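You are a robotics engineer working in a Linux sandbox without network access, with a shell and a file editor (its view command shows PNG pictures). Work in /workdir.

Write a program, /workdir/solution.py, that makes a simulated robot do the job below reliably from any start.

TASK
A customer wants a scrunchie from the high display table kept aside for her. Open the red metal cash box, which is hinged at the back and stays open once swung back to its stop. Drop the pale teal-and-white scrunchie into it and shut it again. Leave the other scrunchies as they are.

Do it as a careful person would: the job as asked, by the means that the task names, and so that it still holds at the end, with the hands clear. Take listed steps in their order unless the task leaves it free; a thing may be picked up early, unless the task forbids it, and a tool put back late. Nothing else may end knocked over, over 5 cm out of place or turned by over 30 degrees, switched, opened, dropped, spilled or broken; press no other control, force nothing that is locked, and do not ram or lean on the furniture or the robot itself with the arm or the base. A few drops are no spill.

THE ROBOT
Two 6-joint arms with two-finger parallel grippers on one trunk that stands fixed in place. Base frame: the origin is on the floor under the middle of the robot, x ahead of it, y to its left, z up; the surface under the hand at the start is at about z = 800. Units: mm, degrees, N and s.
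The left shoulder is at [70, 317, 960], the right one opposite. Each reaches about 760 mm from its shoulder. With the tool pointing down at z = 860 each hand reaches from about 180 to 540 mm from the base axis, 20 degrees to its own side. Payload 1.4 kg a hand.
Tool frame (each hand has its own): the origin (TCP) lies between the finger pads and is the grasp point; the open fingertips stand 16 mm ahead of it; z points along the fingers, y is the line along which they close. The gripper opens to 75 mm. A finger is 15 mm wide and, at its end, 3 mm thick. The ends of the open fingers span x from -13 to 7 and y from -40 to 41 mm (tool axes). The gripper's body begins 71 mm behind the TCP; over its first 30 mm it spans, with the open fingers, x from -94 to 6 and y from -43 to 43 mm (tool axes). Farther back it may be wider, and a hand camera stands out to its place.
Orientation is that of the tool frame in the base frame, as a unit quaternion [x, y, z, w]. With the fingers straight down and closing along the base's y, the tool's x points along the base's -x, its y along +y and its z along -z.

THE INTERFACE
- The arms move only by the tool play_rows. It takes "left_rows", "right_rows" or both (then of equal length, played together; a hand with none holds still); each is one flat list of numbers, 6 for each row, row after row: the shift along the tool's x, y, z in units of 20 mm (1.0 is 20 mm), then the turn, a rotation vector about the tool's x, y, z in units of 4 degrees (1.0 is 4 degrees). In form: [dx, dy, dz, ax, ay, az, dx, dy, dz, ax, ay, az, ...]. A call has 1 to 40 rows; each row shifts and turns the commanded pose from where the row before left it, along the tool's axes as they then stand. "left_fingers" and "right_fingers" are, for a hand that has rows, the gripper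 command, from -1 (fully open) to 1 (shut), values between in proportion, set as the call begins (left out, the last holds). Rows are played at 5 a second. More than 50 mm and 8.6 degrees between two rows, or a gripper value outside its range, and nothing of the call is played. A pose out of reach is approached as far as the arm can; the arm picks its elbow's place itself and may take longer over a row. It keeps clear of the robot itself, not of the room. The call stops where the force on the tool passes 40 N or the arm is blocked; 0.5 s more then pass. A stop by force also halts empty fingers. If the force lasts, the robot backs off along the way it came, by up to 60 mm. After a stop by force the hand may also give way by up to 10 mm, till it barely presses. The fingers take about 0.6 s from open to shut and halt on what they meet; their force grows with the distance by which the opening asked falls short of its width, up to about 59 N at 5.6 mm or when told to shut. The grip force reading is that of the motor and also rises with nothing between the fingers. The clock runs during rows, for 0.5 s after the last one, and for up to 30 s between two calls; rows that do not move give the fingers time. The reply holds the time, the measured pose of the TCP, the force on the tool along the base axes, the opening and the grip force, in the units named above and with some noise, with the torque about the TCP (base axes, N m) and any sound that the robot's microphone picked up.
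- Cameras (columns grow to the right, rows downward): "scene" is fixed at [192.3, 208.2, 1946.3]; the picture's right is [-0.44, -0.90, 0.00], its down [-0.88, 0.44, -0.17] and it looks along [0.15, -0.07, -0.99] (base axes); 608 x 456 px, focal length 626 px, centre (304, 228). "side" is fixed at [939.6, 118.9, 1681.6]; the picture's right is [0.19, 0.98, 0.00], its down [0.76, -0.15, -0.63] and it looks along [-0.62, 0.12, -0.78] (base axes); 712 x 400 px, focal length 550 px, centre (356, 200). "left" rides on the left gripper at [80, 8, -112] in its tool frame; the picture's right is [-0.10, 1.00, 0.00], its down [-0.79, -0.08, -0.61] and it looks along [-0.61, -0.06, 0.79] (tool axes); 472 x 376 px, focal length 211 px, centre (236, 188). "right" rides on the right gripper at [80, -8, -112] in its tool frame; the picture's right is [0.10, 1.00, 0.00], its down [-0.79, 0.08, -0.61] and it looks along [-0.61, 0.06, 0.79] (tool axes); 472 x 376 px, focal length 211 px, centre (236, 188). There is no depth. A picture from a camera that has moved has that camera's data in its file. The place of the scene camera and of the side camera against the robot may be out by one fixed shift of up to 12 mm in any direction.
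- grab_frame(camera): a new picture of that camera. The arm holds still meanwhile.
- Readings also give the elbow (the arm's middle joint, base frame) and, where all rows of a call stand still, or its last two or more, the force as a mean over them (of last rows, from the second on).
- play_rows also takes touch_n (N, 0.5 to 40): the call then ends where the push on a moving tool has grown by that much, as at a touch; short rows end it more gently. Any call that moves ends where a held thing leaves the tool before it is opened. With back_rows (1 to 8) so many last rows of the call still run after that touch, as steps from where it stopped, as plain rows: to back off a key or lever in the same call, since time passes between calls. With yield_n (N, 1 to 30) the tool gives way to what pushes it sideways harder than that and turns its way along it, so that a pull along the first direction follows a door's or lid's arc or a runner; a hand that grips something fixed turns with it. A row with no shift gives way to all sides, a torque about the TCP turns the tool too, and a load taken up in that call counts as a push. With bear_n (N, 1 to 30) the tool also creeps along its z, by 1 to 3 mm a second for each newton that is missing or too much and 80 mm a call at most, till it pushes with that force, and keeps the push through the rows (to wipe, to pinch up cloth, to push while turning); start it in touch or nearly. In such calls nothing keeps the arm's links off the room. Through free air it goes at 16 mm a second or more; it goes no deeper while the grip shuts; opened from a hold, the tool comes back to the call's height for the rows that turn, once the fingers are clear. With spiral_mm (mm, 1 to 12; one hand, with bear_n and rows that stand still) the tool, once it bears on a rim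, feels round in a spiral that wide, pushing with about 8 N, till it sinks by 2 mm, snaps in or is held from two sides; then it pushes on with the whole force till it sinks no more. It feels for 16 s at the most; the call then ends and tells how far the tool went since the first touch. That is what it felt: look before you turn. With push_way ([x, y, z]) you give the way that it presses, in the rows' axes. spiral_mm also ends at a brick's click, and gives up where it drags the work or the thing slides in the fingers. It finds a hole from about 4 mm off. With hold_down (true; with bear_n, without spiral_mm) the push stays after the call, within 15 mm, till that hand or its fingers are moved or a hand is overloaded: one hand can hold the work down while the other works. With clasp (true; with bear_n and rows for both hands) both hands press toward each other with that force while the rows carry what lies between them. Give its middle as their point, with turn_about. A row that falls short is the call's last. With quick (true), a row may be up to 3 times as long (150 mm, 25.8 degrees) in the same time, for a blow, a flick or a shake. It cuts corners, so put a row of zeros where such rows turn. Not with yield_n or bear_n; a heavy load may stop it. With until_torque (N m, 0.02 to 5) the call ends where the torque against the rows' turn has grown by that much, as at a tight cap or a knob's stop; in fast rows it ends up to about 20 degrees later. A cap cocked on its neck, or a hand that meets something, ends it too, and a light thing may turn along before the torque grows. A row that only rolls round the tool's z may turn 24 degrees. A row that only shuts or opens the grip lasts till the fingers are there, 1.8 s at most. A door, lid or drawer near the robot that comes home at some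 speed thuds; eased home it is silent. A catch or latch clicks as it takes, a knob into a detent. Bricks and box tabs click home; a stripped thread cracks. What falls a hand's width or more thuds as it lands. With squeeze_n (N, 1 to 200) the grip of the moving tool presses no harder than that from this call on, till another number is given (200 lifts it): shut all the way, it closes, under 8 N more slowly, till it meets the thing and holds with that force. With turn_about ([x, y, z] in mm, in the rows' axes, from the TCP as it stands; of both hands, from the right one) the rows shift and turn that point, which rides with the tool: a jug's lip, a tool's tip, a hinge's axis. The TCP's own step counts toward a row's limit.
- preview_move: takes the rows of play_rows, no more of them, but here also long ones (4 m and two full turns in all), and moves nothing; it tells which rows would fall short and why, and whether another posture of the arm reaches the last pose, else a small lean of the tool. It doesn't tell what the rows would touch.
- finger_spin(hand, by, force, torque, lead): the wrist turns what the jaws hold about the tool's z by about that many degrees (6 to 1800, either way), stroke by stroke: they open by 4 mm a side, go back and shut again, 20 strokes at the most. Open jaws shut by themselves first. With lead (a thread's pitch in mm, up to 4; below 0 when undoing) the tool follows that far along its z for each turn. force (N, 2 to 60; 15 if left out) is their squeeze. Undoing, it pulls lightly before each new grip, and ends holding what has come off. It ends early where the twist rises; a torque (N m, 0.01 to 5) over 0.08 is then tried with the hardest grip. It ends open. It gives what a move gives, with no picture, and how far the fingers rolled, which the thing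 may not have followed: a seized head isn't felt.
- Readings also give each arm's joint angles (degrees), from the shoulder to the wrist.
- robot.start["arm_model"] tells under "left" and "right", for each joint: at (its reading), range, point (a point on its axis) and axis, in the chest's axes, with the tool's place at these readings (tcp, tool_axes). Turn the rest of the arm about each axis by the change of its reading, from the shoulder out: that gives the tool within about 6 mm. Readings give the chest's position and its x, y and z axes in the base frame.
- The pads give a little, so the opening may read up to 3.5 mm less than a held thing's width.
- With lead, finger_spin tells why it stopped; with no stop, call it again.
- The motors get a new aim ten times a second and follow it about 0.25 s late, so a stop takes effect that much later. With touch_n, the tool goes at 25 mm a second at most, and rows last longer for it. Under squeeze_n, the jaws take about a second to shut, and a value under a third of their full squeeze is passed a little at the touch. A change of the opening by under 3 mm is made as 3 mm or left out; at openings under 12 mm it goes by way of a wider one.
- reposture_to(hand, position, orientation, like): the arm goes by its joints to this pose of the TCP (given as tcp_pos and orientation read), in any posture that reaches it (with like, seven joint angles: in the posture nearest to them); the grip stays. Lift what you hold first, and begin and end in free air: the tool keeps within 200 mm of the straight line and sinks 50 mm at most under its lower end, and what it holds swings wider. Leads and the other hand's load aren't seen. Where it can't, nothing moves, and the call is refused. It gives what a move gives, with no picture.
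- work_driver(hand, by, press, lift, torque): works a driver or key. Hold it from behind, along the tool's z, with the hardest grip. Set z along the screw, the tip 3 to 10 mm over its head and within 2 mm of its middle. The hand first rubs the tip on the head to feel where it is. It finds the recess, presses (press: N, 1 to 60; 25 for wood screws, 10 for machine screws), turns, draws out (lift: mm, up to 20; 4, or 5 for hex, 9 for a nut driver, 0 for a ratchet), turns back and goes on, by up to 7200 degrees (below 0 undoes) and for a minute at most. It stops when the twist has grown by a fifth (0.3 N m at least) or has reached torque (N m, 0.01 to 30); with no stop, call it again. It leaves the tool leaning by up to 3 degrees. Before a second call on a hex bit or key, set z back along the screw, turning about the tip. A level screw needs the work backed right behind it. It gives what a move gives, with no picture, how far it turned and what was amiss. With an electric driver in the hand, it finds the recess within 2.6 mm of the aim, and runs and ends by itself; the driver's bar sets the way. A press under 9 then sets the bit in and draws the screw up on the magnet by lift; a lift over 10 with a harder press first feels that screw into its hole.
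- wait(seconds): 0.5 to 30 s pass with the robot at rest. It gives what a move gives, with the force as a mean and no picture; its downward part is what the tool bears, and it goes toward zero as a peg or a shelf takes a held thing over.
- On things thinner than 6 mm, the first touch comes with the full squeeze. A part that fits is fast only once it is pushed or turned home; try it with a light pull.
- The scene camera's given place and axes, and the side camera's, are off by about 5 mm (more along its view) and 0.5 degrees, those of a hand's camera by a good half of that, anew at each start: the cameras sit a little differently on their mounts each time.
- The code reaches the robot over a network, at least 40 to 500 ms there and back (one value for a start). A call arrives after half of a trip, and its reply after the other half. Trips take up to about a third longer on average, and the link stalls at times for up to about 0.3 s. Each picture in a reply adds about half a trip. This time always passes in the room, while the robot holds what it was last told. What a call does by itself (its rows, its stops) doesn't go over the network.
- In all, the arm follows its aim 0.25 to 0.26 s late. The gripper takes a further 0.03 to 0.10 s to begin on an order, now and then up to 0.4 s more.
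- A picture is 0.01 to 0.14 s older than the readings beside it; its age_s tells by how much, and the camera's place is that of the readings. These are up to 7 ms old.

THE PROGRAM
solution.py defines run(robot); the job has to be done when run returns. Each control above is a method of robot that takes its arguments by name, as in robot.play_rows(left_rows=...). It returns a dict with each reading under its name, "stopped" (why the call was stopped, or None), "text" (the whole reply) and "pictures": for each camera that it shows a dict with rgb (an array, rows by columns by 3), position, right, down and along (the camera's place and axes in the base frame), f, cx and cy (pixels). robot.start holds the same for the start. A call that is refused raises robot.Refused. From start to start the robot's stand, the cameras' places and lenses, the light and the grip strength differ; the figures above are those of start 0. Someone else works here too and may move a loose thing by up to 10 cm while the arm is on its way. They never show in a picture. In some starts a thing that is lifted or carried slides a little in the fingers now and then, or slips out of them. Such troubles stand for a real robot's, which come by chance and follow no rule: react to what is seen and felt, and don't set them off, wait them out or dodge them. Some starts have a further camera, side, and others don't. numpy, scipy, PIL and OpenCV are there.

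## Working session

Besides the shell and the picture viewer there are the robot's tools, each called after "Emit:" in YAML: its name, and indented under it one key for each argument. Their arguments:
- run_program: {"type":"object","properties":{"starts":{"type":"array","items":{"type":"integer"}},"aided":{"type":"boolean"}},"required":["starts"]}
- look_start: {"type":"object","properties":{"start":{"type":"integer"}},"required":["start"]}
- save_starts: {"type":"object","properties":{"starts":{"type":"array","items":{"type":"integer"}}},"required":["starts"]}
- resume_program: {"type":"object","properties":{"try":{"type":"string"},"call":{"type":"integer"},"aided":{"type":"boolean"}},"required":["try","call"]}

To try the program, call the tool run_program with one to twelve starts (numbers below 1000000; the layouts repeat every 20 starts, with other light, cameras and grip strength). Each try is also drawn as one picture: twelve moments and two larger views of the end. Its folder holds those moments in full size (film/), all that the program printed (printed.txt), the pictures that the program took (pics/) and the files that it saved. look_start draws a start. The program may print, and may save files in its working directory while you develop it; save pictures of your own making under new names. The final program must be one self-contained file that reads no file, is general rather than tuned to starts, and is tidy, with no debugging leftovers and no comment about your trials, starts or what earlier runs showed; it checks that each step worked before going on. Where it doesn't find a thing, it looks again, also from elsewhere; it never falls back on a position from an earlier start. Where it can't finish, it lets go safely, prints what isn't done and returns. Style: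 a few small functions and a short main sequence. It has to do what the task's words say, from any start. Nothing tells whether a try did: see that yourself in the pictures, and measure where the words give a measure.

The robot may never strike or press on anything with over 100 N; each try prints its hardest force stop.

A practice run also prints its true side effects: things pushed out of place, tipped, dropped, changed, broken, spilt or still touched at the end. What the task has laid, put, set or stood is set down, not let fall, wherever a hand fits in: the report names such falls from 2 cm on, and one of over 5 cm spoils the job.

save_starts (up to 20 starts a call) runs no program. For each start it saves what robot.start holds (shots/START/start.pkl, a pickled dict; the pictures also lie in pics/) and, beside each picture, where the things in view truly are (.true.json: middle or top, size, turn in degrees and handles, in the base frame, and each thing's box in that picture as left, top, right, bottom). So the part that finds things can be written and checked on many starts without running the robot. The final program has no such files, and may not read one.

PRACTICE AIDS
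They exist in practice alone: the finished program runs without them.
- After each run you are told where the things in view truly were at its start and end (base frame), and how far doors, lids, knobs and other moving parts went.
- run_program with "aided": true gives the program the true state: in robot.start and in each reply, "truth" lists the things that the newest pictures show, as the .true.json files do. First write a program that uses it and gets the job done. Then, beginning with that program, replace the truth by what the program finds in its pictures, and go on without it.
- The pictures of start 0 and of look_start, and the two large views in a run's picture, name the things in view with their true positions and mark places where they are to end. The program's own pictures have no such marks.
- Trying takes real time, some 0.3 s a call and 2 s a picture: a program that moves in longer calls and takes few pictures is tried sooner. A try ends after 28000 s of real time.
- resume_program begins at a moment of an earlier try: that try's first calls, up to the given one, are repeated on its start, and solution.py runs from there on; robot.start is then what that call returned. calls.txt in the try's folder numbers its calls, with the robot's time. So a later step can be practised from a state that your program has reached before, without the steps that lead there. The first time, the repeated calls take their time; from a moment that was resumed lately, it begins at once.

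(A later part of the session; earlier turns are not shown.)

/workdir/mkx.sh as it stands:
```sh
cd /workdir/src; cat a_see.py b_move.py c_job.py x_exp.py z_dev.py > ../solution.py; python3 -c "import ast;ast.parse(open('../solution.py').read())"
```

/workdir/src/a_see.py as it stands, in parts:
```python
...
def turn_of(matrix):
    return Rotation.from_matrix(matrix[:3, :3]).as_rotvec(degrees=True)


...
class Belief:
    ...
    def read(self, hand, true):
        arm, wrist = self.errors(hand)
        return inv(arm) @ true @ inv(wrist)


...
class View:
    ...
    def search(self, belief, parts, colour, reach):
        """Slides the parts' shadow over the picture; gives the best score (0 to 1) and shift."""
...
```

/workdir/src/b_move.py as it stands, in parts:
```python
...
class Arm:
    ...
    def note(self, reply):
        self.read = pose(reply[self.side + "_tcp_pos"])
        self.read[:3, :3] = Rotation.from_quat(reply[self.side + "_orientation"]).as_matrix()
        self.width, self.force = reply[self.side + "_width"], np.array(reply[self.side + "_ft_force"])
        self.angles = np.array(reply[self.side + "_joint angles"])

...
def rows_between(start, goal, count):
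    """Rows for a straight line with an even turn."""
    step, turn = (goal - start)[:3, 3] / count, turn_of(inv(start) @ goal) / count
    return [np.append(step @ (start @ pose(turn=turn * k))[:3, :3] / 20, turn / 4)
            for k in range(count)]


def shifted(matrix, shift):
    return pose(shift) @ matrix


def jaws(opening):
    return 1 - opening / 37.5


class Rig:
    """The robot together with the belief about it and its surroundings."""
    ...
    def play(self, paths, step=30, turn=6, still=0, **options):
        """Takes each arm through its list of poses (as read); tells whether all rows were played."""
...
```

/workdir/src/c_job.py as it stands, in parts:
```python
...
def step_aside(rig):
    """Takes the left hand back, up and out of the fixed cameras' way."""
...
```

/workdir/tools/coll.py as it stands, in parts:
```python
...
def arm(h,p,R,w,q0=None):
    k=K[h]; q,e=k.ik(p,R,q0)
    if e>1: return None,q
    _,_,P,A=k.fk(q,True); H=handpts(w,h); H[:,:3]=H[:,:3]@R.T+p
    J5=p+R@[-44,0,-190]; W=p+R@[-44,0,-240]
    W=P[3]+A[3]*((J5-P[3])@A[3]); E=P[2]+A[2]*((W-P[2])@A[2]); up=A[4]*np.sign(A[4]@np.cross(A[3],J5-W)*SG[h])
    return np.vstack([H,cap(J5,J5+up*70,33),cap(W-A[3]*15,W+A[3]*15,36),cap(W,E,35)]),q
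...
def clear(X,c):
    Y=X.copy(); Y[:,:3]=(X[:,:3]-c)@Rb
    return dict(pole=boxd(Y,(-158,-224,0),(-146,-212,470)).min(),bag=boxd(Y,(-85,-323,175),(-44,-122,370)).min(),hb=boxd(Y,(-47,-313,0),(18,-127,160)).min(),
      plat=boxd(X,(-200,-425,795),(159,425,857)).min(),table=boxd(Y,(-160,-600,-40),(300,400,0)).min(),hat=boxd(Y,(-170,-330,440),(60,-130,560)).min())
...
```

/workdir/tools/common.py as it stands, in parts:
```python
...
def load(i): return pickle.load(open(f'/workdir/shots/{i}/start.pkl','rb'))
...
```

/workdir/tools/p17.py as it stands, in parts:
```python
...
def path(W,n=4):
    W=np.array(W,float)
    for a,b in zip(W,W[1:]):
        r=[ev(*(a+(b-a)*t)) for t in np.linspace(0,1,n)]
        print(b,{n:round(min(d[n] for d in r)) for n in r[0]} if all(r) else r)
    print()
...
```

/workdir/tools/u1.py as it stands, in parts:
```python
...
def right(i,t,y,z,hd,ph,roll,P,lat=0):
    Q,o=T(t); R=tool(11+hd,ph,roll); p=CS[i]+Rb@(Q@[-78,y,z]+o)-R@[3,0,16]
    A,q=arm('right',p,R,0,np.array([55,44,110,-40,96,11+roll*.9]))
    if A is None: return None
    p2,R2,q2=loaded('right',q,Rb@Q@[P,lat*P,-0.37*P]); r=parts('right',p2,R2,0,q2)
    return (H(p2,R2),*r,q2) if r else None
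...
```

```bash
cd /workdir; grep -n "servo\|TRY\|OOR" runs/053_start16/out.txt | head -16 | cut -c1-120; python3 - <<'E'
import pickle, numpy as np
np.set_printoptions(precision=0, suppress=True)
from scipy.spatial.transform import Rotation
for run,k in (('056_start3',27),('056_start3',87),('056_start0',54),('056_start1',103)):
    L=pickle.load(open(f'runs/{run}/log.pkl','rb')); r=L[k]
    print(run,k,[x for x in r['text'].split('\n') if 'stopped' in x])
    for j in (k-1,k):
        r=L[j]
        if 'right_tcp_pos' in r: print('  ',j,r['right_tcp_pos'],Rotation.from_quat(r['right_orientation']).as_matrix()[:,2]*100,r['right_ft_force'],r['right_moment'],r['right_elbow'],'L',r['left_tcp_pos'])
E
grep -B8 -A4 "stopped in row 3 (right" runs/056_start[01]/out.txt | grep -v fit | cut -c1-200; cat tools/pathchk.py | head -60
```

```text
1:  ! 2 left hand OOR: row 9 (row 9: joint 4 at its end (1 is at the shoulder); short by 15.0 mm and 0.0 deg
4:TRY open the cash box
8:servo [ 6.5 -3.6  1.9] [0. 0. 0.]
10:servo [ 0.5 -1.2  0.9] [ 4.6 -1.6  1.3]
12:servo [-0.4  0.1  0.4] [ 5.  -2.2  1.9]
20:servo [ 1.5  1.1 -2.8] [0. 0. 0.]
21:  ! 34 right hand OOR: row 4 (row 4: the arm would meet the robot's body; short by 5.0 mm and 0.0 degrees)
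22:  ! 35 right hand OOR: row 1 (row 1: the arm would meet the robot's body; short by 8.0 mm and 1.0 degrees)
24:  ! 36 right hand OOR: row 1 (row 1: the arm would meet the robot's body; short by 7.0 mm and 1.0 degrees)
30:TRY open the cash box
34:servo [-11.2  -1.3  -2. ] [0. 0. 0.]
36:servo [-11.2  -1.5  -5.2] [-7.  -1.9 -1.3]
38:servo [-8.  -1.9 -3.8] [-14.1  -4.   -4.7]
40:servo [-2.4 -0.9  0.4] [-19.   -6.1  -7.2]
47:servo [ 1.3 -1.   3.1] [0. 0. 0.]
49:servo [-0.9  1.   3.1] [ 1.3 -0.4  1.8]
056_start3 27 ['stopped in row 17 (right hand): the force on the tool passed its limit at 40 N (the readings are from after the stop); the commanded pose is now the measured one']
   27 [226.4, -56.6, 964.6] [ 51.  43. -75.] [-0.2, -0.9, -0.8] [0.0, 0.01, -0.02] [22.9, -366.9, 1206.0] L [355.0, 161.0, 896.2]
056_start3 87 ['stopped in row 14 (right hand): the force on the tool passed its limit at 56 N (the readings are from after the stop); the commanded pose is now the measured one']
   87 [225.9, -63.8, 957.3] [ 51.  39. -77.] [-3.6, -1.9, 1.6] [0.05, -0.16, -0.15] [24.2, -364.0, 1207.0] L [355.3, 162.8, 894.8]
056_start0 54 ['stopped in row 3 (right hand): the force on the tool passed its limit at 40 N (the readings are from after the stop); the commanded pose is now the measured one']
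   54 [353.8, 155.4, 833.8] [ 74.  52. -43.] [-0.8, -1.1, 2.4] [-0.06, 0.16, 0.0] [158.9, -133.0, 1158.0] L [349.0, 169.4, 936.3]
056_start1 103 ['stopped in row 3 (right hand): the force on the tool passed its limit at 40 N (the readings are from after the stop); the commanded pose is now the measured one']
   103 [375.9, 211.1, 830.4] [ 76.  47. -44.] [-1.3, -2.0, 0.1] [0.14, 0.0, 0.02] [163.8, -106.1, 1132.9] L [368.2, 235.9, 937.1]
runs/056_start0/out.txt-pull 23 13.8 95  l [-93.1  -0.9  55.8] F[23.8  0.5 -9.5] w69.8 h-1p57 r [-66.6   3.1  12.6] F[-21.   -2.4   6.1] w50.6 h22p12 box [52.3  2.5 40.2] 0.0 8 lid 0.1
runs/056_start0/out.txt-foot False 0.1
runs/056_start0/out.txt-pull 23 14.1 95  l [-92.8   0.1  56. ] F[23.6  0.3 -8.6] w69.8 h-1p55 r [-64.5   4.    9.7] F[-20.9  -2.3   6.1] w50.6 h22p10 box [50.2  2.5 45.4] 0.0 8 lid 0.1
runs/056_start0/out.txt-foot False 0.1
runs/056_start0/out.txt-pull 23 14.4 95  l [-93.2   0.2  55.6] F[23.4 -0.2 -8.5] w69.8 h-1p54 r [-62.5   4.    6.5] F[-21.2  -2.7   5.7] w50.6 h22p9 box [47.8  2.5 50.6] 0.0 8 lid 0.2
runs/056_start0/out.txt-foot False 0.2
runs/056_start0/out.txt-pull 23 14.7 95  l [-94.5   1.2  54.3] F[24.2 -0.9 -7.8] w69.8 h-0p52 r [-60.    3.8   3.8] F[-21.4  -2.4   5.1] w50.9 h22p8 box [45.   3.6 56.6] 0.0 6 lid 0.4
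runs/056_start0/out.txt-foot False 0.4
runs/056_start0/out.txt:  ! 54 stopped in row 3 (right hand): the force on the tool passed its limit at 40 N (the readings are from
runs/056_start0/out.txt-pull 23 15.0 0  l [-96.1   1.9  68.6] F[14.6 -0.5 -0.7] w69.8 h1p49 r [-50.3  -2.2   8.7] F[-16.9  -2.    4.8] w51.8 h22p6 box [44.2  3.7 16.5] -2.0 0 lid 22.6
runs/056_start0/out.txt-pull end  l [-96.2   1.9  68.7] F[ 4.8 -0.4 -3.1] w69.6 h1p49 r [-50.4  -2.1   8.9] F[-1.9 -0.8  0.3] w52.1 h22p6 box [44.2  3.7 16.5] -2.0 0 lid 22.6
runs/056_start0/out.txt-foot True 22.0
runs/056_start0/out.txt-foot True 20.6
--
runs/056_start1/out.txt-pull 23 16.1 100  l [-91.9  -0.3  54.4] F[ 22.4  -0.6 -11.4] w69.8 h1p53 r [-66.4  -1.2  15.7] F[-20.2  -1.    6.5] w50.8 h20p12 box [-3.6 10.2 17.6] 3.0 12 lid 0.1
runs/056_start1/out.txt-foot False 0.1
runs/056_start1/out.txt-pull 23 17.4 100  l [-92.7  -0.1  57. ] F[23.5 -1.3 -9.9] w69.8 h1p51 r [-65.9  -0.9  13.6] F[-20.2  -1.2   6.2] w50.8 h20p11 box [-4.1 10.  22.7] 3.0 12 lid 0.1
runs/056_start1/out.txt-foot False 0.1
runs/056_start1/out.txt-pull 23 17.7 100  l [-92.2  -0.3  56.9] F[ 21.    0.8 -10.3] w69.8 h1p50 r [-63.4  -0.8   9.3] F[-20.7  -0.9   5.5] w50.8 h19p9 box [-6.3 10.  27.3] 3.0 12 lid 0.2
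runs/056_start1/out.txt-foot False 0.2
runs/056_start1/out.txt-pull 23 18.0 100  l [-95.7   1.8  54.7] F[22.5 -1.  -9.7] w69.8 h1p48 r [-61.3  -0.4   5.3] F[-20.5  -1.1   4.7] w50.8 h19p7 box [-9.2 11.9 34.8] 2.0 9 lid 0.2
runs/056_start1/out.txt-foot False 0.2
runs/056_start1/out.txt:  ! 103 stopped in row 3 (right hand): the force on the tool passed its limit at 40 N (the readings are from
runs/056_start1/out.txt-pull 23 18.3 0  l [-95.1  -0.3  74. ] F[16.1  0.5 -3.9] w69.8 h0p43 r [-50.5  -8.1  11.6] F[-20.7  -1.9   4.9] w52.1 h19p5 box [-10.1  13.5  -2.4] 4.0 0 lid 24.5
runs/056_start1/out.txt-pull end  l [-95.2  -0.4  74. ] F[ 2.1  0.3 -2.3] w69.8 h0p43 r [-50.6  -8.4  11.1] F[-1.7 -1.5  0.3] w52.1 h18p5 box [-10.1  13.5  -2.4] 4.0 0 lid 24.5
runs/056_start1/out.txt-foot True 24.3
runs/056_start1/out.txt-foot True 20.4
from coll import *
from scipy.spatial.transform import Slerp
def chk(h,way,c,w,other=None):
    q=None
    for (p0,R0),(p1,R1) in zip(way,way[1:]):
        best={}
        for t in np.linspace(0,1,9):
            A,q=arm(h,np.array(p0)*(1-t)+np.array(p1)*t,Slerp([0,1],Rot.from_matrix([R0,R1]))(t).as_matrix(),w,q)
            if A is None: best['ik']=-1; continue
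            d=clear(A,c)
            if other is not None: d['other']=between(A,other)
            for k in d: best[k]=min(best.get(k,999),round(d[k]))
        print(best,q)
if __name__=='__main__':
  for c in((386,172,800),(457,243,800)):
    c=np.array(c,float); B=lambda *v:c+Rb@v; R=tool(11,50,0); LA,_=arm('left',B(-83,0,57)-R@[-2,0,16],R,66); S=tool(36,28,0)
    G=lambda back:(B(-79,-92,24)-S@[3,0,16+back],S)
    chk('right',[([306,-300,884],tool(0,90,0)),([230,-290,1000],tool(10,80,0)),([230,-170,1000],tool(40,55,0)),(B(-170,-135,110),tool(40,35,0)),G(50),G(0)],c,0,LA)
```

```bash
cd /workdir; cat tools/coll.py; ls -t tools | head -12; grep -h "^pull 2\|^pull end\|^stem3" runs/056_start0/out.txt | cut -c1-175 | head -16
```

```text
from common import *
from kin import *
from scipy.spatial import cKDTree
np.set_printoptions(precision=0,suppress=True,linewidth=200)
st=load(0); Rb=Rot.from_euler('z',11,degrees=True).as_matrix()
K={h:Kin(st,h) for h in('left','right')}
def cap(a,b,r,n=None):
    a,b=np.array(a,float),np.array(b,float); n=n or max(2,int(np.linalg.norm(b-a)/max(r/2,5)))
    return np.c_[np.linspace(a,b,n),np.full(n,r)]
def handpts(w,h):
    P=[]
    for z,x0,x1,t in((14,-6,7,3),(0,-20,7,4),(-15,-34,7,7),(-36,-56,7,15),(-53,-74,7,23),(-68,-91,7,30)):
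        for s in(1,-1):
            for y in (w/2+2,w/2+t-2): P.append(cap((x0+2,s*y,z),(x1-2,s*y,z),2))
    for y in(-35,-12,12,35): P.append(cap((-86,y,-79),(-2,y,-79),8))
    if w<20: P+=[cap((-86,y,-64),(2,y,-64),4) for y in(-39,39)]
    P+=[cap((-44,0,-110),(-44,0,-180),31),cap((-14,0,-122),(80,0,-122),6),np.array([[86,8 if h=='left' else -8,-120,16]])]
    return np.vstack(P)
def arm(h,p,R,w,q0=None):
    k=K[h]; q,e=k.ik(p,R,q0)
    if e>1: return None,q
    _,_,P,A=k.fk(q,True); H=handpts(w,h); H[:,:3]=H[:,:3]@R.T+p
    J5=p+R@[-44,0,-190]; W=p+R@[-44,0,-240]
    W=P[3]+A[3]*((J5-P[3])@A[3]); E=P[2]+A[2]*((W-P[2])@A[2]); up=A[4]*np.sign(A[4]@np.cross(A[3],J5-W)*SG[h])
    return np.vstack([H,cap(J5,J5+up*70,33),cap(W-A[3]*15,W+A[3]*15,36),cap(W,E,35)]),q
SG={'left':1,'right':1}
for h in K:
    k=K[h]; p,R=np.array(st[h+'_tcp_pos']),tool(0,90,0); _,q=arm(h,p,R,75); _,_,P,A=k.fk(q,True); J5=p+R@[-44,0,-190]; W=P[3]+A[3]*((J5-P[3])@A[3])
    out=np.r_[(p-P[0])[:2],0]; up=A[4]*np.sign(A[4]@np.cross(A[3],J5-W)); SG[h]=np.sign(up@out)
def boxd(X,lo,hi): return np.linalg.norm(np.maximum(np.maximum(np.array(lo)-X[:,:3],X[:,:3]-hi),0),axis=1)-X[:,3]
def clear(X,c):
    Y=X.copy(); Y[:,:3]=(X[:,:3]-c)@Rb
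    return dict(pole=boxd(Y,(-158,-224,0),(-146,-212,470)).min(),bag=boxd(Y,(-85,-323,175),(-44,-122,370)).min(),hb=boxd(Y,(-47,-313,0),(18,-127,160)).min(),
      plat=boxd(X,(-200,-425,795),(159,425,857)).min(),table=boxd(Y,(-160,-600,-40),(300,400,0)).min(),hat=boxd(Y,(-170,-330,440),(60,-130,560)).min())
def between(A,B): return (np.linalg.norm(A[:,None,:3]-B[None,:,:3],axis=2)-A[:,None,3]-B[None,:,3]).min()
PLAT=880
if __name__=='__main__':
    res={}
    for c in((386,172,800),(457,243,800)):
        c=np.array(c,float); R=tool(11,52,0); LA,q=arm('left',c+Rb@[-83,0,57]-R@[-2,0,16],R,66); print(q,{k:round(v) for k,v in clear(LA,c).items()})
        for l in(-20,-45,-70,-95):
          for hd in(10,20,30,40):
            q=None
            for ph in(25,32,40,50):
              for roll in(-90,-45,0,45,90):
                R=tool(11+hd,ph,roll); A,q=arm('right',c+Rb@[-80,l,20]-R@[3,0,16],R,0,q)
                key=(l,hd,ph,roll)
                if A is None: res.setdefault(key,[]).append(dict(ik=-99)); q=None; continue
                d=clear(A,c); d['left']=between(A,LA); d['table']+=15
                Y=A.copy(); Y[:,:3]=(A[:,:3]-c)@Rb; d['lid']=boxd(Y,(-83,-125,50),(83,125,82)).min()+20
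                res.setdefault(key,[]).append(d)
    sc=sorted(((min(min(d.values()) for d in v),k,v) for k,v in res.items()),key=lambda t:-t[0])
    for s,k,v in sc[:22]: print(round(s),k,{n:round(min(d[n] for d in v)) for n in v[0]})
y1.py
w4.py
w3.py
w2.py
w1.py
v4.py
v3.py
sm.sh
v2.py
v1.py
pl.sh
u11.py
stem3  l [-90.    0.1  53.6] F[-5.1  1.9 -6. ] w69.8 h1p60 r [-79.7   4.2  21.1] F[-10.1  -3.    5.8] w51.6 h23p15 box [57.8  1.5 23.4] -1.0 9 lid 0.0
pull 22 9.6 92  l [-94.3   0.5  53.1] F[27.1 -0.7 -7.8] w69.8 h0p61 r [-72.4   3.8  19.3] F[-19.3  -1.4   7.5] w50.6 h23p15 box [56.   5.6 24.4] 0.0 9 lid 0.1
pull 23 10.9 95  l [-93.2   0.1  54.9] F[28.3 -1.1 -7.5] w69.8 h-1p60 r [-70.1   2.9  18.8] F[-21.4  -4.3   7.7] w50.6 h22p14 box [55.4  4.5 27.6] 0.0 9 lid 0.1
pull 23 12.2 95  l [-92.6  -0.4  54.3] F[26.  -1.1 -8.8] w69.8 h-1p59 r [-68.6   2.9  16.7] F[-20.9  -3.2   7.6] w50.6 h22p13 box [54.1  3.4 31.5] 0.0 8 lid 0.1
pull 23 13.5 95  l [-92.5   0.1  55.3] F[22.6  0.4 -9.9] w69.8 h-1p58 r [-67.6   3.2  15.1] F[-20.4  -1.8   7. ] w50.6 h22p13 box [54.   3.4 35.3] 0.0 8 lid 0.1
pull 23 13.8 95  l [-93.1  -0.9  55.8] F[23.8  0.5 -9.5] w69.8 h-1p57 r [-66.6   3.1  12.6] F[-21.   -2.4   6.1] w50.6 h22p12 box [52.3  2.5 40.2] 0.0 8 lid 0.1
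pull 23 14.1 95  l [-92.8   0.1  56. ] F[23.6  0.3 -8.6] w69.8 h-1p55 r [-64.5   4.    9.7] F[-20.9  -2.3   6.1] w50.6 h22p10 box [50.2  2.5 45.4] 0.0 8 lid 0.1
pull 23 14.4 95  l [-93.2   0.2  55.6] F[23.4 -0.2 -8.5] w69.8 h-1p54 r [-62.5   4.    6.5] F[-21.2  -2.7   5.7] w50.6 h22p9 box [47.8  2.5 50.6] 0.0 8 lid 0.2
pull 23 14.7 95  l [-94.5   1.2  54.3] F[24.2 -0.9 -7.8] w69.8 h-0p52 r [-60.    3.8   3.8] F[-21.4  -2.4   5.1] w50.9 h22p8 box [45.   3.6 56.6] 0.0 6 lid 0.4
pull 23 15.0 0  l [-96.1   1.9  68.6] F[14.6 -0.5 -0.7] w69.8 h1p49 r [-50.3  -2.2   8.7] F[-16.9  -2.    4.8] w51.8 h22p6 box [44.2  3.7 16.5] -2.0 0 lid 22.6
pull end  l [-96.2   1.9  68.7] F[ 4.8 -0.4 -3.1] w69.6 h1p49 r [-50.4  -2.1   8.9] F[-1.9 -0.8  0.3] w52.1 h22p6 box [44.2  3.7 16.5] -2.0 0 lid 22.6
```

```bash
cd /workdir; ls runs/056_start3/film | head -20; ls runs/056_start3/pics | head -30; for d in runs/05[0-6]_start*; do n=$(grep -c "^pull [0-9]" $d/out.txt); l=$(grep "^pull [0-9]" $d/out.txt | tail -1 | awk '{print $2,$3}'); m=$(grep "^pull [0-9]" $d/out.txt | sed -n 's/.*box \[\([^]]*\)\].*/\1/p' | awk '{if($3>m)m=$3}END{print m}'); t=$(grep -c "TRY open" $d/out.txt); echo -n "${d#runs/}:$t/$n/$l/$m  "; done; echo
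```

```text
00_0s.png
01_34s.png
02_60s.png
03_96s.png
04_123s.png
05_173s.png
06_219s.png
07_307s.png
08_385s.png
09_489s.png
10_576s.png
11_656s.png
000_left.json
000_left.png
000_right.json
000_right.png
000_scene.json
000_scene.png
000_side.json
000_side.png
001_right.json
001_right.png
004_scene.json
004_scene.png
005_side.json
005_side.png
008_left.json
008_left.png
010_left.json
010_left.png
013_left.json
013_left.png
015_left.json
015_left.png
018_left.json
018_left.png
032_left.json
032_left.png
037_left.json
037_left.png
048_left.json
048_left.png
050_start10:1/0//  050_start11:1/7/23 9.8/21.2  050_start13:1/6/23 11.5/18.2  050_start14:1/0//  050_start8:1/6/23 11.5/16.1  050_start9:1/7/23 9.8/30.2  051_start16:3/2/16 8.3/14.5  051_start17:1/11/23 16.0/41.  051_start18:1/2/16 8.3/16.9  051_start19:1/7/23 13.8/23.  051_start20:2/9/23 16.4/30.1  051_start21:1/11/23 17.0/27.3  051_start22:1/3/22 9.6/15.3  051_start24:1/9/23 15.4/24.7  052_start16:1/2/16 8.3/15.6  052_start20:1/9/23 15.4/38.6  052_start25:1/2/16 8.3/15.6  052_start26:1/2/16 8.3/20.5  052_start27:1/3/22 9.6/13.4  052_start30:1/0//  052_start31:1/3/22 9.6/17.  052_start32:1/3/22 9.6/12.5  053_start16:2/4/22 9.6/19.3  053_start30:1/0//  053_start31:1/3/22 9.6/16.8  053_start33:1/6/23 13.5/21.1  053_start34:1/10/23 16.7/21.7  053_start36:1/11/23 16.0/37.  054_start0:0/0//  055_start41:1/0//  055_start42:1/10/23 14.7/  055_start44:1/3/22 9.6/  055_start45:1/2/16 8.3/  055_start46:1/10/23 15.7/  055_start47:1/11/23 16.0/  055_start48:1/1/10 7.0/  056_start0:1/11/23 15.0/56.6  056_start1:2/20/23 18.3/34.8  056_start2:1/8/23 15.1/22.8  056_start3:5/13/23 13.8/22.  056_start4:2/11/23 16.0/33.6  056_start42:2/12/23 17.3/37.3  056_start47:1/12/23 18.3/26.  056_start5:1/11/23 16.0/43.2  
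```

```bash
cd /workdir; for s in 1 4 42; do echo == $s; awk '/TRY open/{n++} n==1' runs/056_start$s/out.txt | grep -v "would fall\|  fit\|^servo\|^foot False" | cut -c1-172 | tail -15; done
```

```text
== 1
TRY open the cash box
pinch 69.8 [-87.5   0.8  55.6]
tilt [8.2 2.3 2.2]  l [-88.4   0.5  80.1] F[-2.8  2.2 -7.6] w69.8 box [-0.  0. 12.] 0.0 9 lid 0.1
stem3  l [-92.5   0.3  52.4] F[-0.4  0.8 -5.9] w69.8 h1p56 r [-74.3   1.3  20.8] F[-8.1 -1.   3.9] w51.8 h22p15 box [-3.3  0.2 12.6] 0.0 9 lid 0.1
pull 10 7.0 60  l [-96.6  -0.2  50.9] F[13.9 -1.4 -5.1] w69.8 h1p56 r [-73.6   0.9  20. ] F[-10.4  -1.4   5.9] w51.1 h22p15 box [-4.2  0.3 12.4] 0.0 9 lid 0.1
pull 16 8.3 80  l [-93.8   0.6  51.5] F[22.1 -1.2 -6.4] w69.8 h1p57 r [-68.4   0.2  20.7] F[-15.7  -2.5   6.1] w50.5 h22p15 box [-4.   0.3 11.5] 0.0 9 lid 0.1
pull 22 9.6 100  l [-93.7   1.8  52.6] F[26.  -0.1 -7.5] w69.8 h2p56 r [-65.6  -0.9  20.6] F[-20.   -2.3   7.4] w50.2 h22p15 box [-4.7  3.4 12.4] 1.0 9 lid 0.1
pull 23 10.9 103  l [-92.3   0.8  53.4] F[27.6 -0.8 -8.4] w69.8 h1p56 r [-63.8  -3.2  20.3] F[-21.3  -2.8   8. ] w50.2 h21p15 box [-4.7  4.5 13.4] 2.0 10 lid 0.1
pull 23 12.2 103  l [-91.8   0.4  53.8] F[25.9 -0.4 -8.8] w69.8 h2p55 r [-63.3  -3.9  19.2] F[-22.4  -3.8   8.5] w50.2 h21p14 box [-5.6  5.6 13.2] 2.0 10 lid 0.1
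pull 23 13.5 103  l [-91.8  -0.   52.4] F[ 23.1   0.4 -10.7] w69.8 h2p54 r [-63.2  -4.3  18. ] F[-21.4  -3.1   8. ] w50.5 h21p14 box [-5.9  5.6 14.1] 2.0 10 lid 0.1
pull 23 14.8 104  l [-91.8   0.2  54.1] F[ 24.2   0.7 -11. ] w69.8 h2p54 r [-63.4  -4.2  17.7] F[-21.5  -3.4   7.8] w50.5 h21p14 box [-5.9  6.6 15.1] 2.0 11 lid 0.1
  ! 44 stopped in row 3 (left hand): the held thing left the tool; the commanded pose is now the measured o
pull 23 16.1 0  l [-185.7   18.7   43.6] F[ 4.6 -0.6  0.2] w0.0 h10p72 r [-67.3   0.1  19.8] F[-19.9  -1.3   6.8] w52.1 h22p13 box [4.1 7.3 1.9] 3.0 0 lid -0.0
pull end  l [-185.8   18.7   43.6] F[ 0.3 -0.2 -0.2] w0.0 h10p72 r [-67.3   0.1  19.7] F[-2.  -1.7  0.1] w52.1 h22p13 box [4.1 7.3 1.9] 3.0 0 lid -0.0
slide [118.7  -3.7] 3.2  l [-92.6   0.   53.2] F[-0.3  0.  -0.5] w0.0 box [3.4 7.6 2. ] 3.0 0 lid -0.0
== 4
TRY open the cash box
pinch 69.4 [-86.9   0.6  56. ]
  ! 18 stopped in row 7 (left hand): the held thing left the tool; the commanded pose is now the measured o
tilt [  3.3   0.1 -10.3]  l [-83.5   2.   92.3] F[-3.6  1.1 -1.6] w0.0 box [-0.  0.  1.] 0.0 0 lid -0.0
slide [ 9.5 -0.3] -0.1  l [-91.7   0.   51.7] F[-3.1  1.1 -2.4] w0.0 box [-0.3  0.   1. ] 0.0 0 lid -0.0
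== 42
TRY open the cash box
pinch 69.8 [-87.9  -0.1  56. ]
tilt [27.6  2.7  0.9]  l [-79.1   4.3  80.9] F[-8.9  3.7 -4.8] w69.8 box [ 6.4  1.9 12. ] -1.0 9 lid 0.0
  ! 21 stopped in row 5 (left hand): the held thing left the tool; the commanded pose is now the measured o
tilt [-16.4  -2.4  -9.1]  l [-33.6   1.8  91.4] F[-3.8  0.5 -1.4] w0.0 box [24.5  0.7  1.1] -1.0 0 lid -0.0
slide [-40.3   0.8] 1.4  l [-91.8   0.   51.8] F[-3.4  0.5 -2.3] w0.0 box [23.5  0.7  7.1] -1.0 0 lid -0.0
```

```bash
cd /workdir; python3 - <<'E'
import glob,re
rows=[]
for d in sorted(glob.glob('runs/05[0-6]_start*')):
    try: T=open(d+'/out.txt').read()
    except: continue
    for seg in re.split(r'\n(?=pinch )',T)[1:]:
        seg=seg.split('TRY put')[0]
        m=re.match(r'pinch ([\d.]+) \[([^\]]*)\]',seg)
        if not m: continue
        p=list(map(float,m.group(2).split()))
        pre=seg.split('swing')[0].split('TRY')[0]
        lost='w0.0' in pre or 'left the tool' in pre.split('would fall')[0]
        where='pry' if lost and 'pull' in pre else 'lift' if lost else ''
        lift=re.findall(r'pull \d+ ([\d.]+)',pre)
        rows.append((p[0],p[1],p[2],float(m.group(1)),d[5:],where,lift[-1] if lift else '-'))
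for r in sorted(rows): print(*r)
E
```

```text
-89.3 1.2 55.6 69.8 051_start18  8.3
-89.0 0.4 54.9 69.8 053_start30  -
-88.5 1.4 56.4 69.5 050_start13  11.5
-88.0 -0.5 56.0 69.6 050_start11  9.8
-87.9 -0.1 56.0 69.8 056_start42 lift -
-87.9 0.8 54.8 69.7 050_start14  -
-87.6 0.6 55.3 69.4 050_start10  -
-87.6 0.8 56.1 69.8 052_start30  -
-87.5 0.4 56.2 69.7 052_start20  15.4
-87.5 0.8 55.6 69.8 056_start1 pry 16.1
-87.4 0.3 55.6 69.6 051_start20  16.4
-87.4 1.0 54.9 69.8 055_start44  9.6
-87.3 0.6 55.9 69.8 056_start42  17.3
-87.2 -0.4 55.8 69.4 056_start4  16.0
-87.1 -0.0 56.4 69.8 055_start42  14.7
-87.1 0.2 56.5 69.7 051_start22  9.6
-87.1 0.4 56.1 69.5 056_start5  16.0
-87.1 1.0 56.5 69.8 056_start1  18.3
-87.0 1.1 54.1 69.6 055_start45  8.3
-86.9 0.6 56.0 69.4 056_start4 lift -
-86.8 0.7 55.8 69.9 050_start9  9.8
-86.7 0.0 56.1 69.8 056_start0  15.0
-86.7 0.8 56.4 69.6 053_start36  16.0
-86.7 1.0 55.7 69.9 052_start26  8.3
-86.6 -0.6 56.2 69.6 055_start41  -
-86.6 -0.2 57.1 69.8 051_start20 lift -
-86.6 0.3 54.9 69.7 052_start31  9.6
-86.4 -0.2 55.0 69.6 056_start3 lift -
-86.4 0.3 56.3 69.5 051_start17  16.0
-86.3 0.7 56.4 69.7 052_start25  8.3
-86.1 -0.1 57.2 69.6 051_start19  13.8
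-86.0 -0.0 55.8 69.8 055_start46  15.7
-86.0 0.5 54.8 69.7 053_start31  9.6
-86.0 1.0 55.0 69.6 052_start27  9.6
-85.9 0.2 55.9 69.8 053_start34  16.7
-85.7 -0.0 56.2 69.7 052_start32  9.6
-85.7 0.1 56.6 69.7 056_start2  15.1
-85.6 0.5 55.7 69.7 056_start3  12.5
-85.5 0.4 57.0 69.6 051_start24  15.4
-85.4 0.5 55.8 69.7 056_start3  -
-85.4 0.6 55.5 69.7 056_start3  13.8
-85.2 0.1 55.6 69.8 053_start33  13.5
-85.1 0.4 56.1 69.8 056_start47  18.3
-85.1 0.6 57.0 69.5 051_start21  17.0
-84.6 -0.2 56.5 69.6 055_start48  7.0
-84.2 -0.2 54.8 69.8 055_start47  16.0
-84.2 -0.1 58.5 69.6 050_start8  11.5
-83.8 -1.0 55.0 69.6 052_start16  8.3
-83.8 0.4 57.6 69.5 056_start3  -
-83.4 -0.7 58.9 69.7 051_start16 lift -
-83.2 -0.5 58.6 69.7 051_start16  8.3
-82.9 -0.5 59.6 69.7 051_start16 lift -
-82.8 -0.6 57.5 69.5 053_start16  7.0
-80.6 -1.1 56.1 69.6 053_start16  9.6
```

```bash
cd /workdir; cat > tools/y2.py <<'E'
import sys; sys.path.insert(0,'tools')
from coll import *
from scipy.spatial.transform import Slerp
G={}; exec(open('src/a_see.py').read()+open('src/b_move.py').read()+open('src/c_job.py').read(),G)
pose,hand_pose,TIP=G['pose'],G['hand_pose'],G['TIP']
def chk(way,c,show=True):
    q=None; out=[]
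    for a,b in zip(way,way[1:]):
        best={}
        for t in np.linspace(0,1,7):
            A,q=arm('right',a[:3,3]*(1-t)+b[:3,3]*t,Slerp([0,1],Rot.from_matrix([a[:3,:3],b[:3,:3]]))(t).as_matrix(),52,q)
            if A is None: best['ik']=-1; continue
            d=clear(A,np.array(c,float))
            for k in d: best[k]=min(best.get(k,999),round(d[k]))
        out.append(best)
        if show: print('   ',b[:3,3],best)
    return out
def belief(c,room,dy=0):
    b=G['Belief'](); b['box']=(c[0]+room,c[1]+dy,0,11); return b
home=hand_pose((306,-300,884),0,90)
if __name__=='__main__':
  for c,room in(((386,172,800),54),((386,172,800),66),((422,208,800),28),((457,243,800),0)):
    b=belief(c,room); print(c,room)
    chk([home]+G['way_to_wall'](b)+[G['at_wall'](b,0)],c)
E
python3 tools/y2.py
```

```text
(386, 172, 800) 54
    [ 220. -280. 1000.] {'pole': 126, 'bag': 68, 'hb': 97, 'plat': 117, 'table': 68, 'hat': 61}
    [ 160. -140. 1000.] {'pole': 89, 'bag': 106, 'hb': 192, 'plat': 127, 'table': 201, 'hat': 35}
    [261. -21. 953.] {'pole': -5, 'bag': 32, 'hb': 85, 'plat': 104, 'table': 138, 'hat': 51}
    [278.  67. 932.] {'pole': -2, 'bag': 6, 'hb': 56, 'plat': 67, 'table': 110, 'hat': 51}
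    [295. 103. 862.] {'pole': 34, 'bag': 6, 'hb': 47, 'plat': 30, 'table': 28, 'hat': 74}
    [349. 145. 830.] {'pole': 21, 'bag': 33, 'hb': 5, 'plat': 20, 'table': -2, 'hat': 108}
(386, 172, 800) 66
    [ 220. -280. 1000.] {'pole': 126, 'bag': 68, 'hb': 97, 'plat': 117, 'table': 68, 'hat': 61}
    [ 160. -140. 1000.] {'pole': 89, 'bag': 106, 'hb': 192, 'plat': 127, 'table': 201, 'hat': 35}
    [273. -21. 953.] {'pole': -8, 'bag': 20, 'hb': 73, 'plat': 105, 'table': 138, 'hat': 45}
    [290.  67. 932.] {'pole': -8, 'bag': -2, 'hb': 44, 'plat': 68, 'table': 110, 'hat': 45}
    [307. 103. 862.] {'pole': 26, 'bag': -2, 'hb': 35, 'plat': 30, 'table': 28, 'hat': 72}
    [361. 145. 830.] {'pole': 12, 'bag': 31, 'hb': -3, 'plat': 26, 'table': -2, 'hat': 105}
(422, 208, 800) 28
    [ 220. -280. 1000.] {'pole': 168, 'bag': 114, 'hb': 142, 'plat': 117, 'table': 79, 'hat': 101}
    [ 160. -140. 1000.] {'pole': 140, 'bag': 155, 'hb': 232, 'plat': 127, 'table': 220, 'hat': 84}
    [271.  15. 953.] {'pole': 2, 'bag': 57, 'hb': 111, 'plat': 105, 'table': 138, 'hat': 68}
    [288. 103. 932.] {'pole': 2, 'bag': 31, 'hb': 80, 'plat': 68, 'table': 110, 'hat': 68}
    [305. 139. 862.] {'pole': 32, 'bag': 31, 'hb': 73, 'plat': 30, 'table': 28, 'hat': 83}
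    [359. 181. 830.] {'pole': 43, 'bag': 45, 'hb': 24, 'plat': 25, 'table': -2, 'hat': 147}
(457, 243, 800) 0
    [ 220. -280. 1000.] {'pole': 210, 'bag': 158, 'hb': 187, 'plat': 117, 'table': 106, 'hat': 145}
    [ 160. -140. 1000.] {'pole': 190, 'bag': 203, 'hb': 274, 'plat': 127, 'table': 245, 'hat': 133}
    [278.  50. 953.] {'pole': 22, 'bag': 85, 'hb': 138, 'plat': 106, 'table': 142, 'hat': 90}
    [295. 138. 932.] {'pole': 22, 'bag': 59, 'hb': 107, 'plat': 69, 'table': 110, 'hat': 89}
    [312. 174. 862.] {'pole': 37, 'bag': 59, 'hb': 101, 'plat': 30, 'table': 28, 'hat': 98}
    [366. 216. 830.] {'pole': 59, 'bag': 59, 'hb': 50, 'plat': 29, 'table': -2, 'hat': 186}
```

View /workdir/runs/056_start3/film.png

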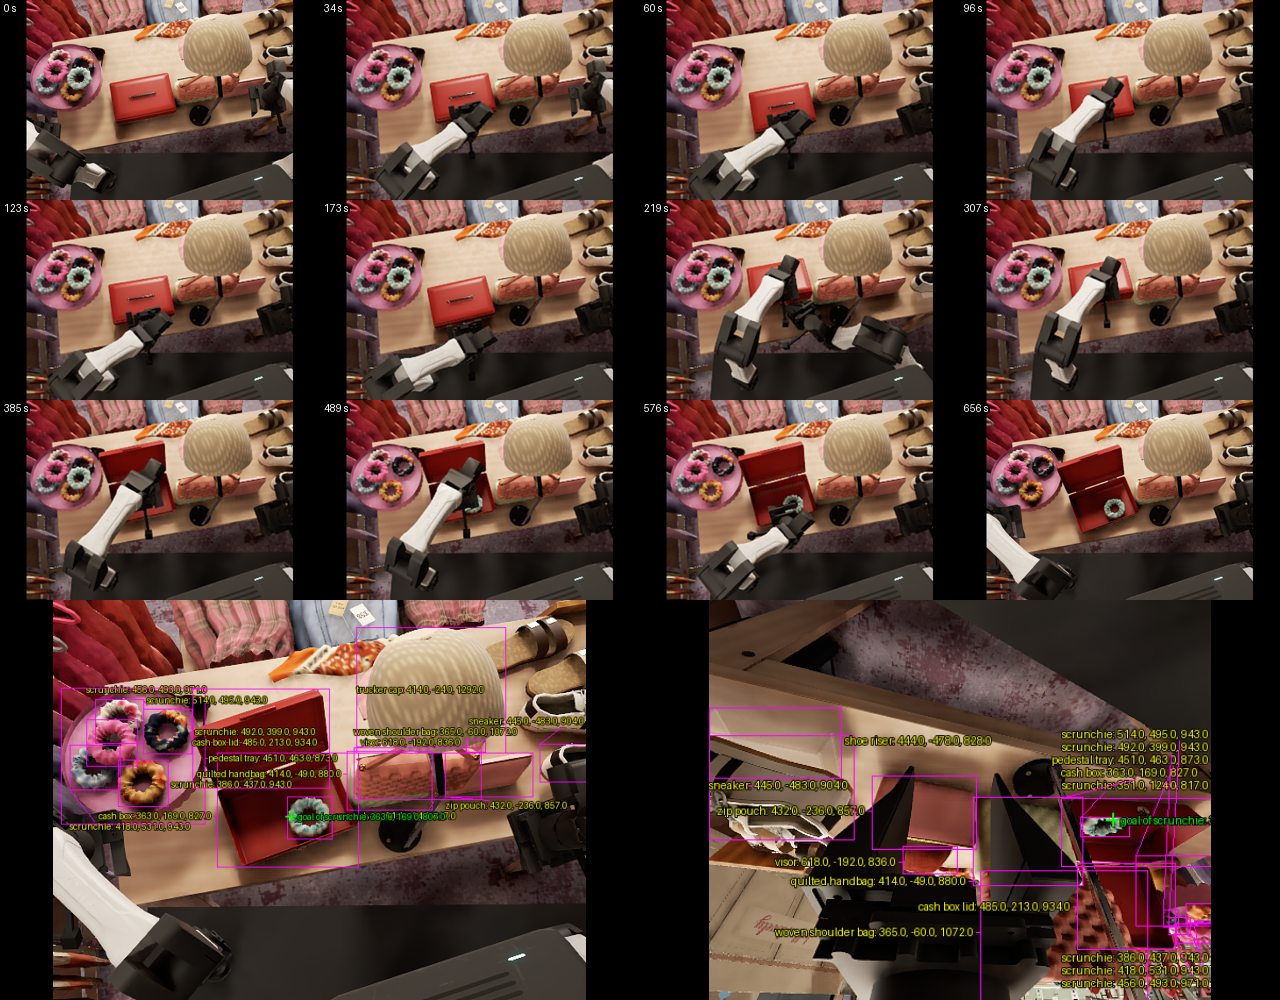

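```bash
cd /workdir; cat tools/guard.py | head -50; cat tools/kin.py | head -40; ls -la view/*.pkl runs/*/*.pkl 2>/dev/null | grep -v log.pkl | head
```

```text
import sys,pickle,os,copy,numpy as np
sys.path.insert(0,'/workdir/tools')
from coll import *
run=sys.argv[1]; d='/workdir/runs/'+run; L=pickle.load(open(d+'/log.pkl','rb')); os.makedirs('/tmp/rp',exist_ok=True); os.chdir('/tmp/rp')
m={}; exec(open(d+'/solution.py').read(),m); it=iter(enumerate(L[1:],1)); rec=[]; rigs=[]
init=m['Rig'].__init__
def i2(s,r): init(s,r); rigs.append(s)
m['Rig'].__init__=i2
class Fake:
    start=L[0]; Refused=KeyError
    def __getattr__(s,n):
        def f(**k):
            i,r=next(it); g=rigs[0]; rec.append((i,n,g.left.aim,g.right.aim,r)); return r
        return f
try: m['run'](Fake())
except StopIteration: pass
def pts(h,M,r):
    q0=np.array(r[h+'_joint angles'])[[0,1,3,4,5,6]]; return arm(h,M[:3,3],M[:3,:3],r[h+'_width'],q0)[0]
def meas(h,r):
    M=np.eye(4); M[:3,3]=r[h+'_tcp_pos']; M[:3,:3]=Rot.from_quat(r[h+'_orientation']).as_matrix(); return M
def near(A,B,MA,MB):
    D=np.linalg.norm(A[:,None,:3]-B[None,:,:3],axis=2)-A[:,None,3]-B[None,:,3]; a,b=np.unravel_index(D.argmin(),D.shape)
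    return f"{D.min():.0f} {(A[a,:3]-MA[:3,3])@MA[:3,:3]}{(B[b,:3]-MB[:3,3])@MB[:3,:3]}"
for i,n,la,ra,r in rec:
    if n=='play_rows' and int(sys.argv[2])<=i<=int(sys.argv[3]):
        lm,rm=meas('left',r),meas('right',r); LA,RA,LM,RM=pts('left',la,r),pts('right',ra,r),pts('left',lm,r),pts('right',rm,r)
        print(i,'cc',near(LA,RA,la,ra),'cm',near(LA,RM,la,rm),'mc',near(LM,RA,lm,ra).split()[0],'mm',near(LM,RM,lm,rm).split()[0],'dl',(la-lm)[:3,3]@Rb,'dr',(ra-rm)[:3,3]@Rb,r['stopped'] and 'STOP')
import numpy as np
from scipy.spatial.transform import Rotation as Rot
from scipy.optimize import least_squares
class Kin:
    def __init__(s,start,hand='left'):
        m=start['arm_model'][hand]; s.idx=[0,1,3,4,5,6]
        s.at=np.array(m['at'])[s.idx]; s.rng=np.array(m['range'])[s.idx]
        s.pt=np.array(m['point'])[s.idx]+start['chest position']; s.ax=np.array(m['axis'])[s.idx]
        s.ax/=np.linalg.norm(s.ax,axis=1)[:,None]
        s.tcp=np.array(m['tcp'])+start['chest position']; s.R=Rot.from_matrix(np.array(m['tool_axes']).T).as_matrix()
    def fk(s,q,full=False):
        R=np.eye(3); t=np.zeros(3); P=[];A=[]
        for a,p,d in zip(s.ax,s.pt,np.radians(np.asarray(q)-s.at)):
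            P.append(R@p+t);A.append(R@a)
            r=Rot.from_rotvec(a*d).as_matrix(); t=t+R@(p-r@p); R=R@r
        if full: return R@s.tcp+t,R@s.R,np.array(P),np.array(A)
        return R@s.tcp+t,R@s.R
    def ik(s,p,R,q0=None):
        q0=s.at if q0 is None else q0
        def res(q):
            a,b=s.fk(q); return np.r_[a-p,200*Rot.from_matrix(b@R.T).as_rotvec()]
        r=least_squares(res,np.clip(q0,s.rng[:,0]+1e-3,s.rng[:,1]-1e-3),bounds=(s.rng[:,0],s.rng[:,1]))
        return r.x,np.linalg.norm(r.fun)
def tool(yaw,pitch,roll):
    """yaw: heading, pitch: below horizontal (90 = down), roll about tool z"""
    R0=np.array([[-1,0,0],[0,1,0],[0,0,-1.]])
    return Rot.from_euler('z',yaw,degrees=True).as_matrix()@Rot.from_euler('y',pitch-90,degrees=True).as_matrix()@R0@Rot.from_euler('z',roll,degrees=True).as_matrix()
-rw-r--r-- 1 agent agent 90235187 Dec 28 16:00 view/scr.pkl
-rw-r--r-- 1 agent agent     1256 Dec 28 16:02 view/scr_truth.pkl
-rw-r--r-- 1 agent agent 29459056 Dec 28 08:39 view/shape.pkl
```

```bash
cd /workdir; cp src/x_exp.py src/x_drop.py; cat > src/x_exp.py <<'E'


def run(robot):
    import pickle
    robot = robot.r
    rig = Rig(robot); right = rig.right
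    step_aside(rig)
    rig.play({right: [hand_pose((220, -280, 1000), 20, 75), hand_pose((160, -140, 1000), 40, 52)]}, right_fingers=jaws(52))
    rng = np.random.default_rng(1); out = []
    for k in range(900):
        y = rng.uniform(-180, 130)
        p = (rng.uniform(110, 230) + 0.45 * max(y + 60, 0), y, rng.uniform(880, 1080) - 0.3 * max(y, 0), rng.uniform(15, 85), rng.uniform(20, 75), rng.uniform(-40, 95))
        g = hand_pose(p[:3], *p[3:])
        t = robot.preview_move(right_rows=np.ravel(rows_between(right.aim, g, 1)).tolist())['text']
        out.append((p, t))
    pickle.dump(out, open('probe.pkl', 'wb'))
    rig.play({right: [hand_pose((220, -280, 1000), 20, 75)]})
    left = rig.left
    def show(t): print(t, (left.read - left.aim)[:3, 3].round(1), turn_of(inv(left.aim) @ left.read).round(1))
    rig.play({left: [left.aim]}, still=2); show('before')
    robot.play_rows(left_rows=[1, 0, 0, 0, 0, 0] + [0] * 12); rig.play({left: [left.aim]}, still=2); show('desynced')
    for _ in range(2):
        r = robot.reposture_to(hand='left', position=left.aim[:3, 3].tolist(), orientation=Rotation.from_matrix(left.aim[:3, :3]).as_quat().tolist(), like=left.angles.tolist())
        left.note(r); show('reposed'); print([x for x in r['text'].split('\n') if not x.startswith(('left_', 'right_', 'chest'))], list(r.get('pictures', [])))
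    a = left.aim
    for d in (30, -30):
        rig.play({left: [shifted(a, (d, d, 0)), a]}, still=2); show('there and back')
E
sh mkx.sh
```

```text
(no output)
```

Emit:
run_program:
  starts: [0]
  aided: true

```text
start 0: the program ran to its end; ended at 136 s after 912 calls; force stops 0; side effects: none; picture: runs/057_start0/film.png
truly, at the start (base frame, mm): scrunchie middle [426.0, 403.0, 971.0], turned -10.0 degrees; cash box middle [386.0, 172.0, 826.0], turned -79.0 degrees; zip pouch middle [432.0, -236.0, 857.0], turned 100.0 degrees; shoe riser middle [444.0, -478.0, 828.0], turned 100.0 degrees; sneaker middle [445.0, -483.0, 904.0], turned 94.0 degrees; scrunchie middle [387.0, 432.0, 943.0], turned -110.0 degrees; scrunchie middle [418.0, 531.0, 943.0], turned -160.0 degrees; quilted handbag middle [414.0, -46.0, 880.0], turned 100.0 degrees; woven shoulder bag middle [365.0, -59.0, 1072.0], turned 100.0 degrees; pedestal tray middle [451.0, 463.0, 873.0], turned 100.0 degrees; scrunchie middle [456.0, 492.0, 971.0], turned -60.0 degrees; visor middle [618.0, -192.0, 836.0], turned 96.0 degrees; sneaker middle [585.0, -471.0, 848.0], turned 92.0 degrees; sweater on a hanger middle [85.0, 871.0, 941.0], turned 86.0 degrees; sweater on a hanger middle [40.0, 875.0, 941.0], turned 86.0 degrees; scrunchie middle [488.0, 398.0, 943.0], turned 100.0 degrees
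truly, at the end (base frame, mm): scrunchie middle [426.0, 403.0, 971.0], turned -10.0 degrees; cash box middle [386.0, 172.0, 826.0], turned -79.0 degrees; scrunchie middle [387.0, 432.0, 943.0], turned -110.0 degrees; scrunchie middle [418.0, 531.0, 943.0], turned -160.0 degrees; scrunchie middle [456.0, 492.0, 971.0], turned -60.0 degrees; zip pouch middle [432.0, -236.0, 857.0], turned 100.0 degrees; woven shoulder bag middle [365.0, -59.0, 1072.0], turned 100.0 degrees; pedestal tray middle [451.0, 463.0, 873.0], turned 100.0 degrees; scrunchie middle [488.0, 398.0, 943.0], turned 100.0 degrees; scrunchie middle [514.0, 495.0, 943.0], turned 150.0 degrees; sneaker middle [445.0, -483.0, 904.0], turned 94.0 degrees; quilted handbag middle [414.0, -46.0, 880.0], turned 100.0 degrees; shoe riser middle [444.0, -478.0, 828.0], turned 100.0 degrees; cash box lid middle [384.0, 172.0, 876.0], turned to -0.0 degrees (shut 0.0, open 105.0); trucker cap middle [414.0, -24.0, 1292.0], turned 110.0 degrees; visor middle [618.0, -192.0, 836.0], turned 96.0 degrees
truly, parts that move: cash box lid turns from 0 (shut) to 105 (open) degrees: -0 at the start, -0 to -0 on the way, -0 at the end
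before [-3.   1.8 -0.6] [0.  0.6 0.2]
desynced [-20.4  -1.3  -4.9] [-0.1  0.6 -0. ]
reposed [-2.2 -1.7 -1.2] [0.3 0.1 0.1]
['time: 131.0'] []
reposed [-2.1 -1.7 -1.1] [0.3 0.1 0.1]
['time: 131.8'] []
there and back [3.3 1.5 0.9] [-0.1 -0.4  0.1]
there and back [-1.8 -2.1 -1. ] [0.3 0.3 0.1]
```

```bash
cd /workdir; cat > tools/y3.py <<'E'
from y2 import *
import re,collections
P=pickle.load(open('runs/057_start0/probe.pkl','rb'))
def why(t):
    if 'fall short' not in t: return 'ok'
    return re.search(r'row 1: ([^;(]*)',t).group(1).strip()
print(collections.Counter(why(t) for _,t in P))
q0=np.array(pickle.load(open('runs/057_start0/log.pkl','rb'))[0]['right_joint angles'])[[0,1,3,4,5,6]]
g=hand_pose((160,-140,1000),40,52); _,q0=arm('right',g[:3,3],g[:3,:3],52,q0)
D=[]
for p,t in P:
    g=hand_pose(p[:3],*p[3:]); A,q=arm('right',g[:3,3],g[:3,:3],52,q0); D.append((p,why(t),A,q))
print(collections.Counter((w,A is not None) for _,w,A,_ in D))
pickle.dump(D,open('view/probe.pkl','wb'))
E
cd tools; sed -i 's/^import sys; sys.path.insert(0,.tools.)/import sys,os,pickle; sys.path.insert(0,"\/workdir\/tools"); os.chdir("\/workdir")/' y2.py; python3 y3.py
```

```text
Counter({'ok': 788, "the arm would meet the robot's body": 69, 'joint 6 at its end': 35, 'joint 4 at its end': 4, 'joint 3, 6 at its end': 1, 'joint 3 at its end': 1, "the arm can't take that pose from this posture": 1, 'joint 2 at its end': 1})
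Counter({('ok', True): 783, ("the arm would meet the robot's body", True): 67, ('joint 6 at its end', False): 35, ('ok', False): 5, ('joint 4 at its end', False): 4, ("the arm would meet the robot's body", False): 2, ('joint 3, 6 at its end', False): 1, ('joint 3 at its end', False): 1, ("the arm can't take that pose from this posture", False): 1, ('joint 2 at its end', False): 1})
```

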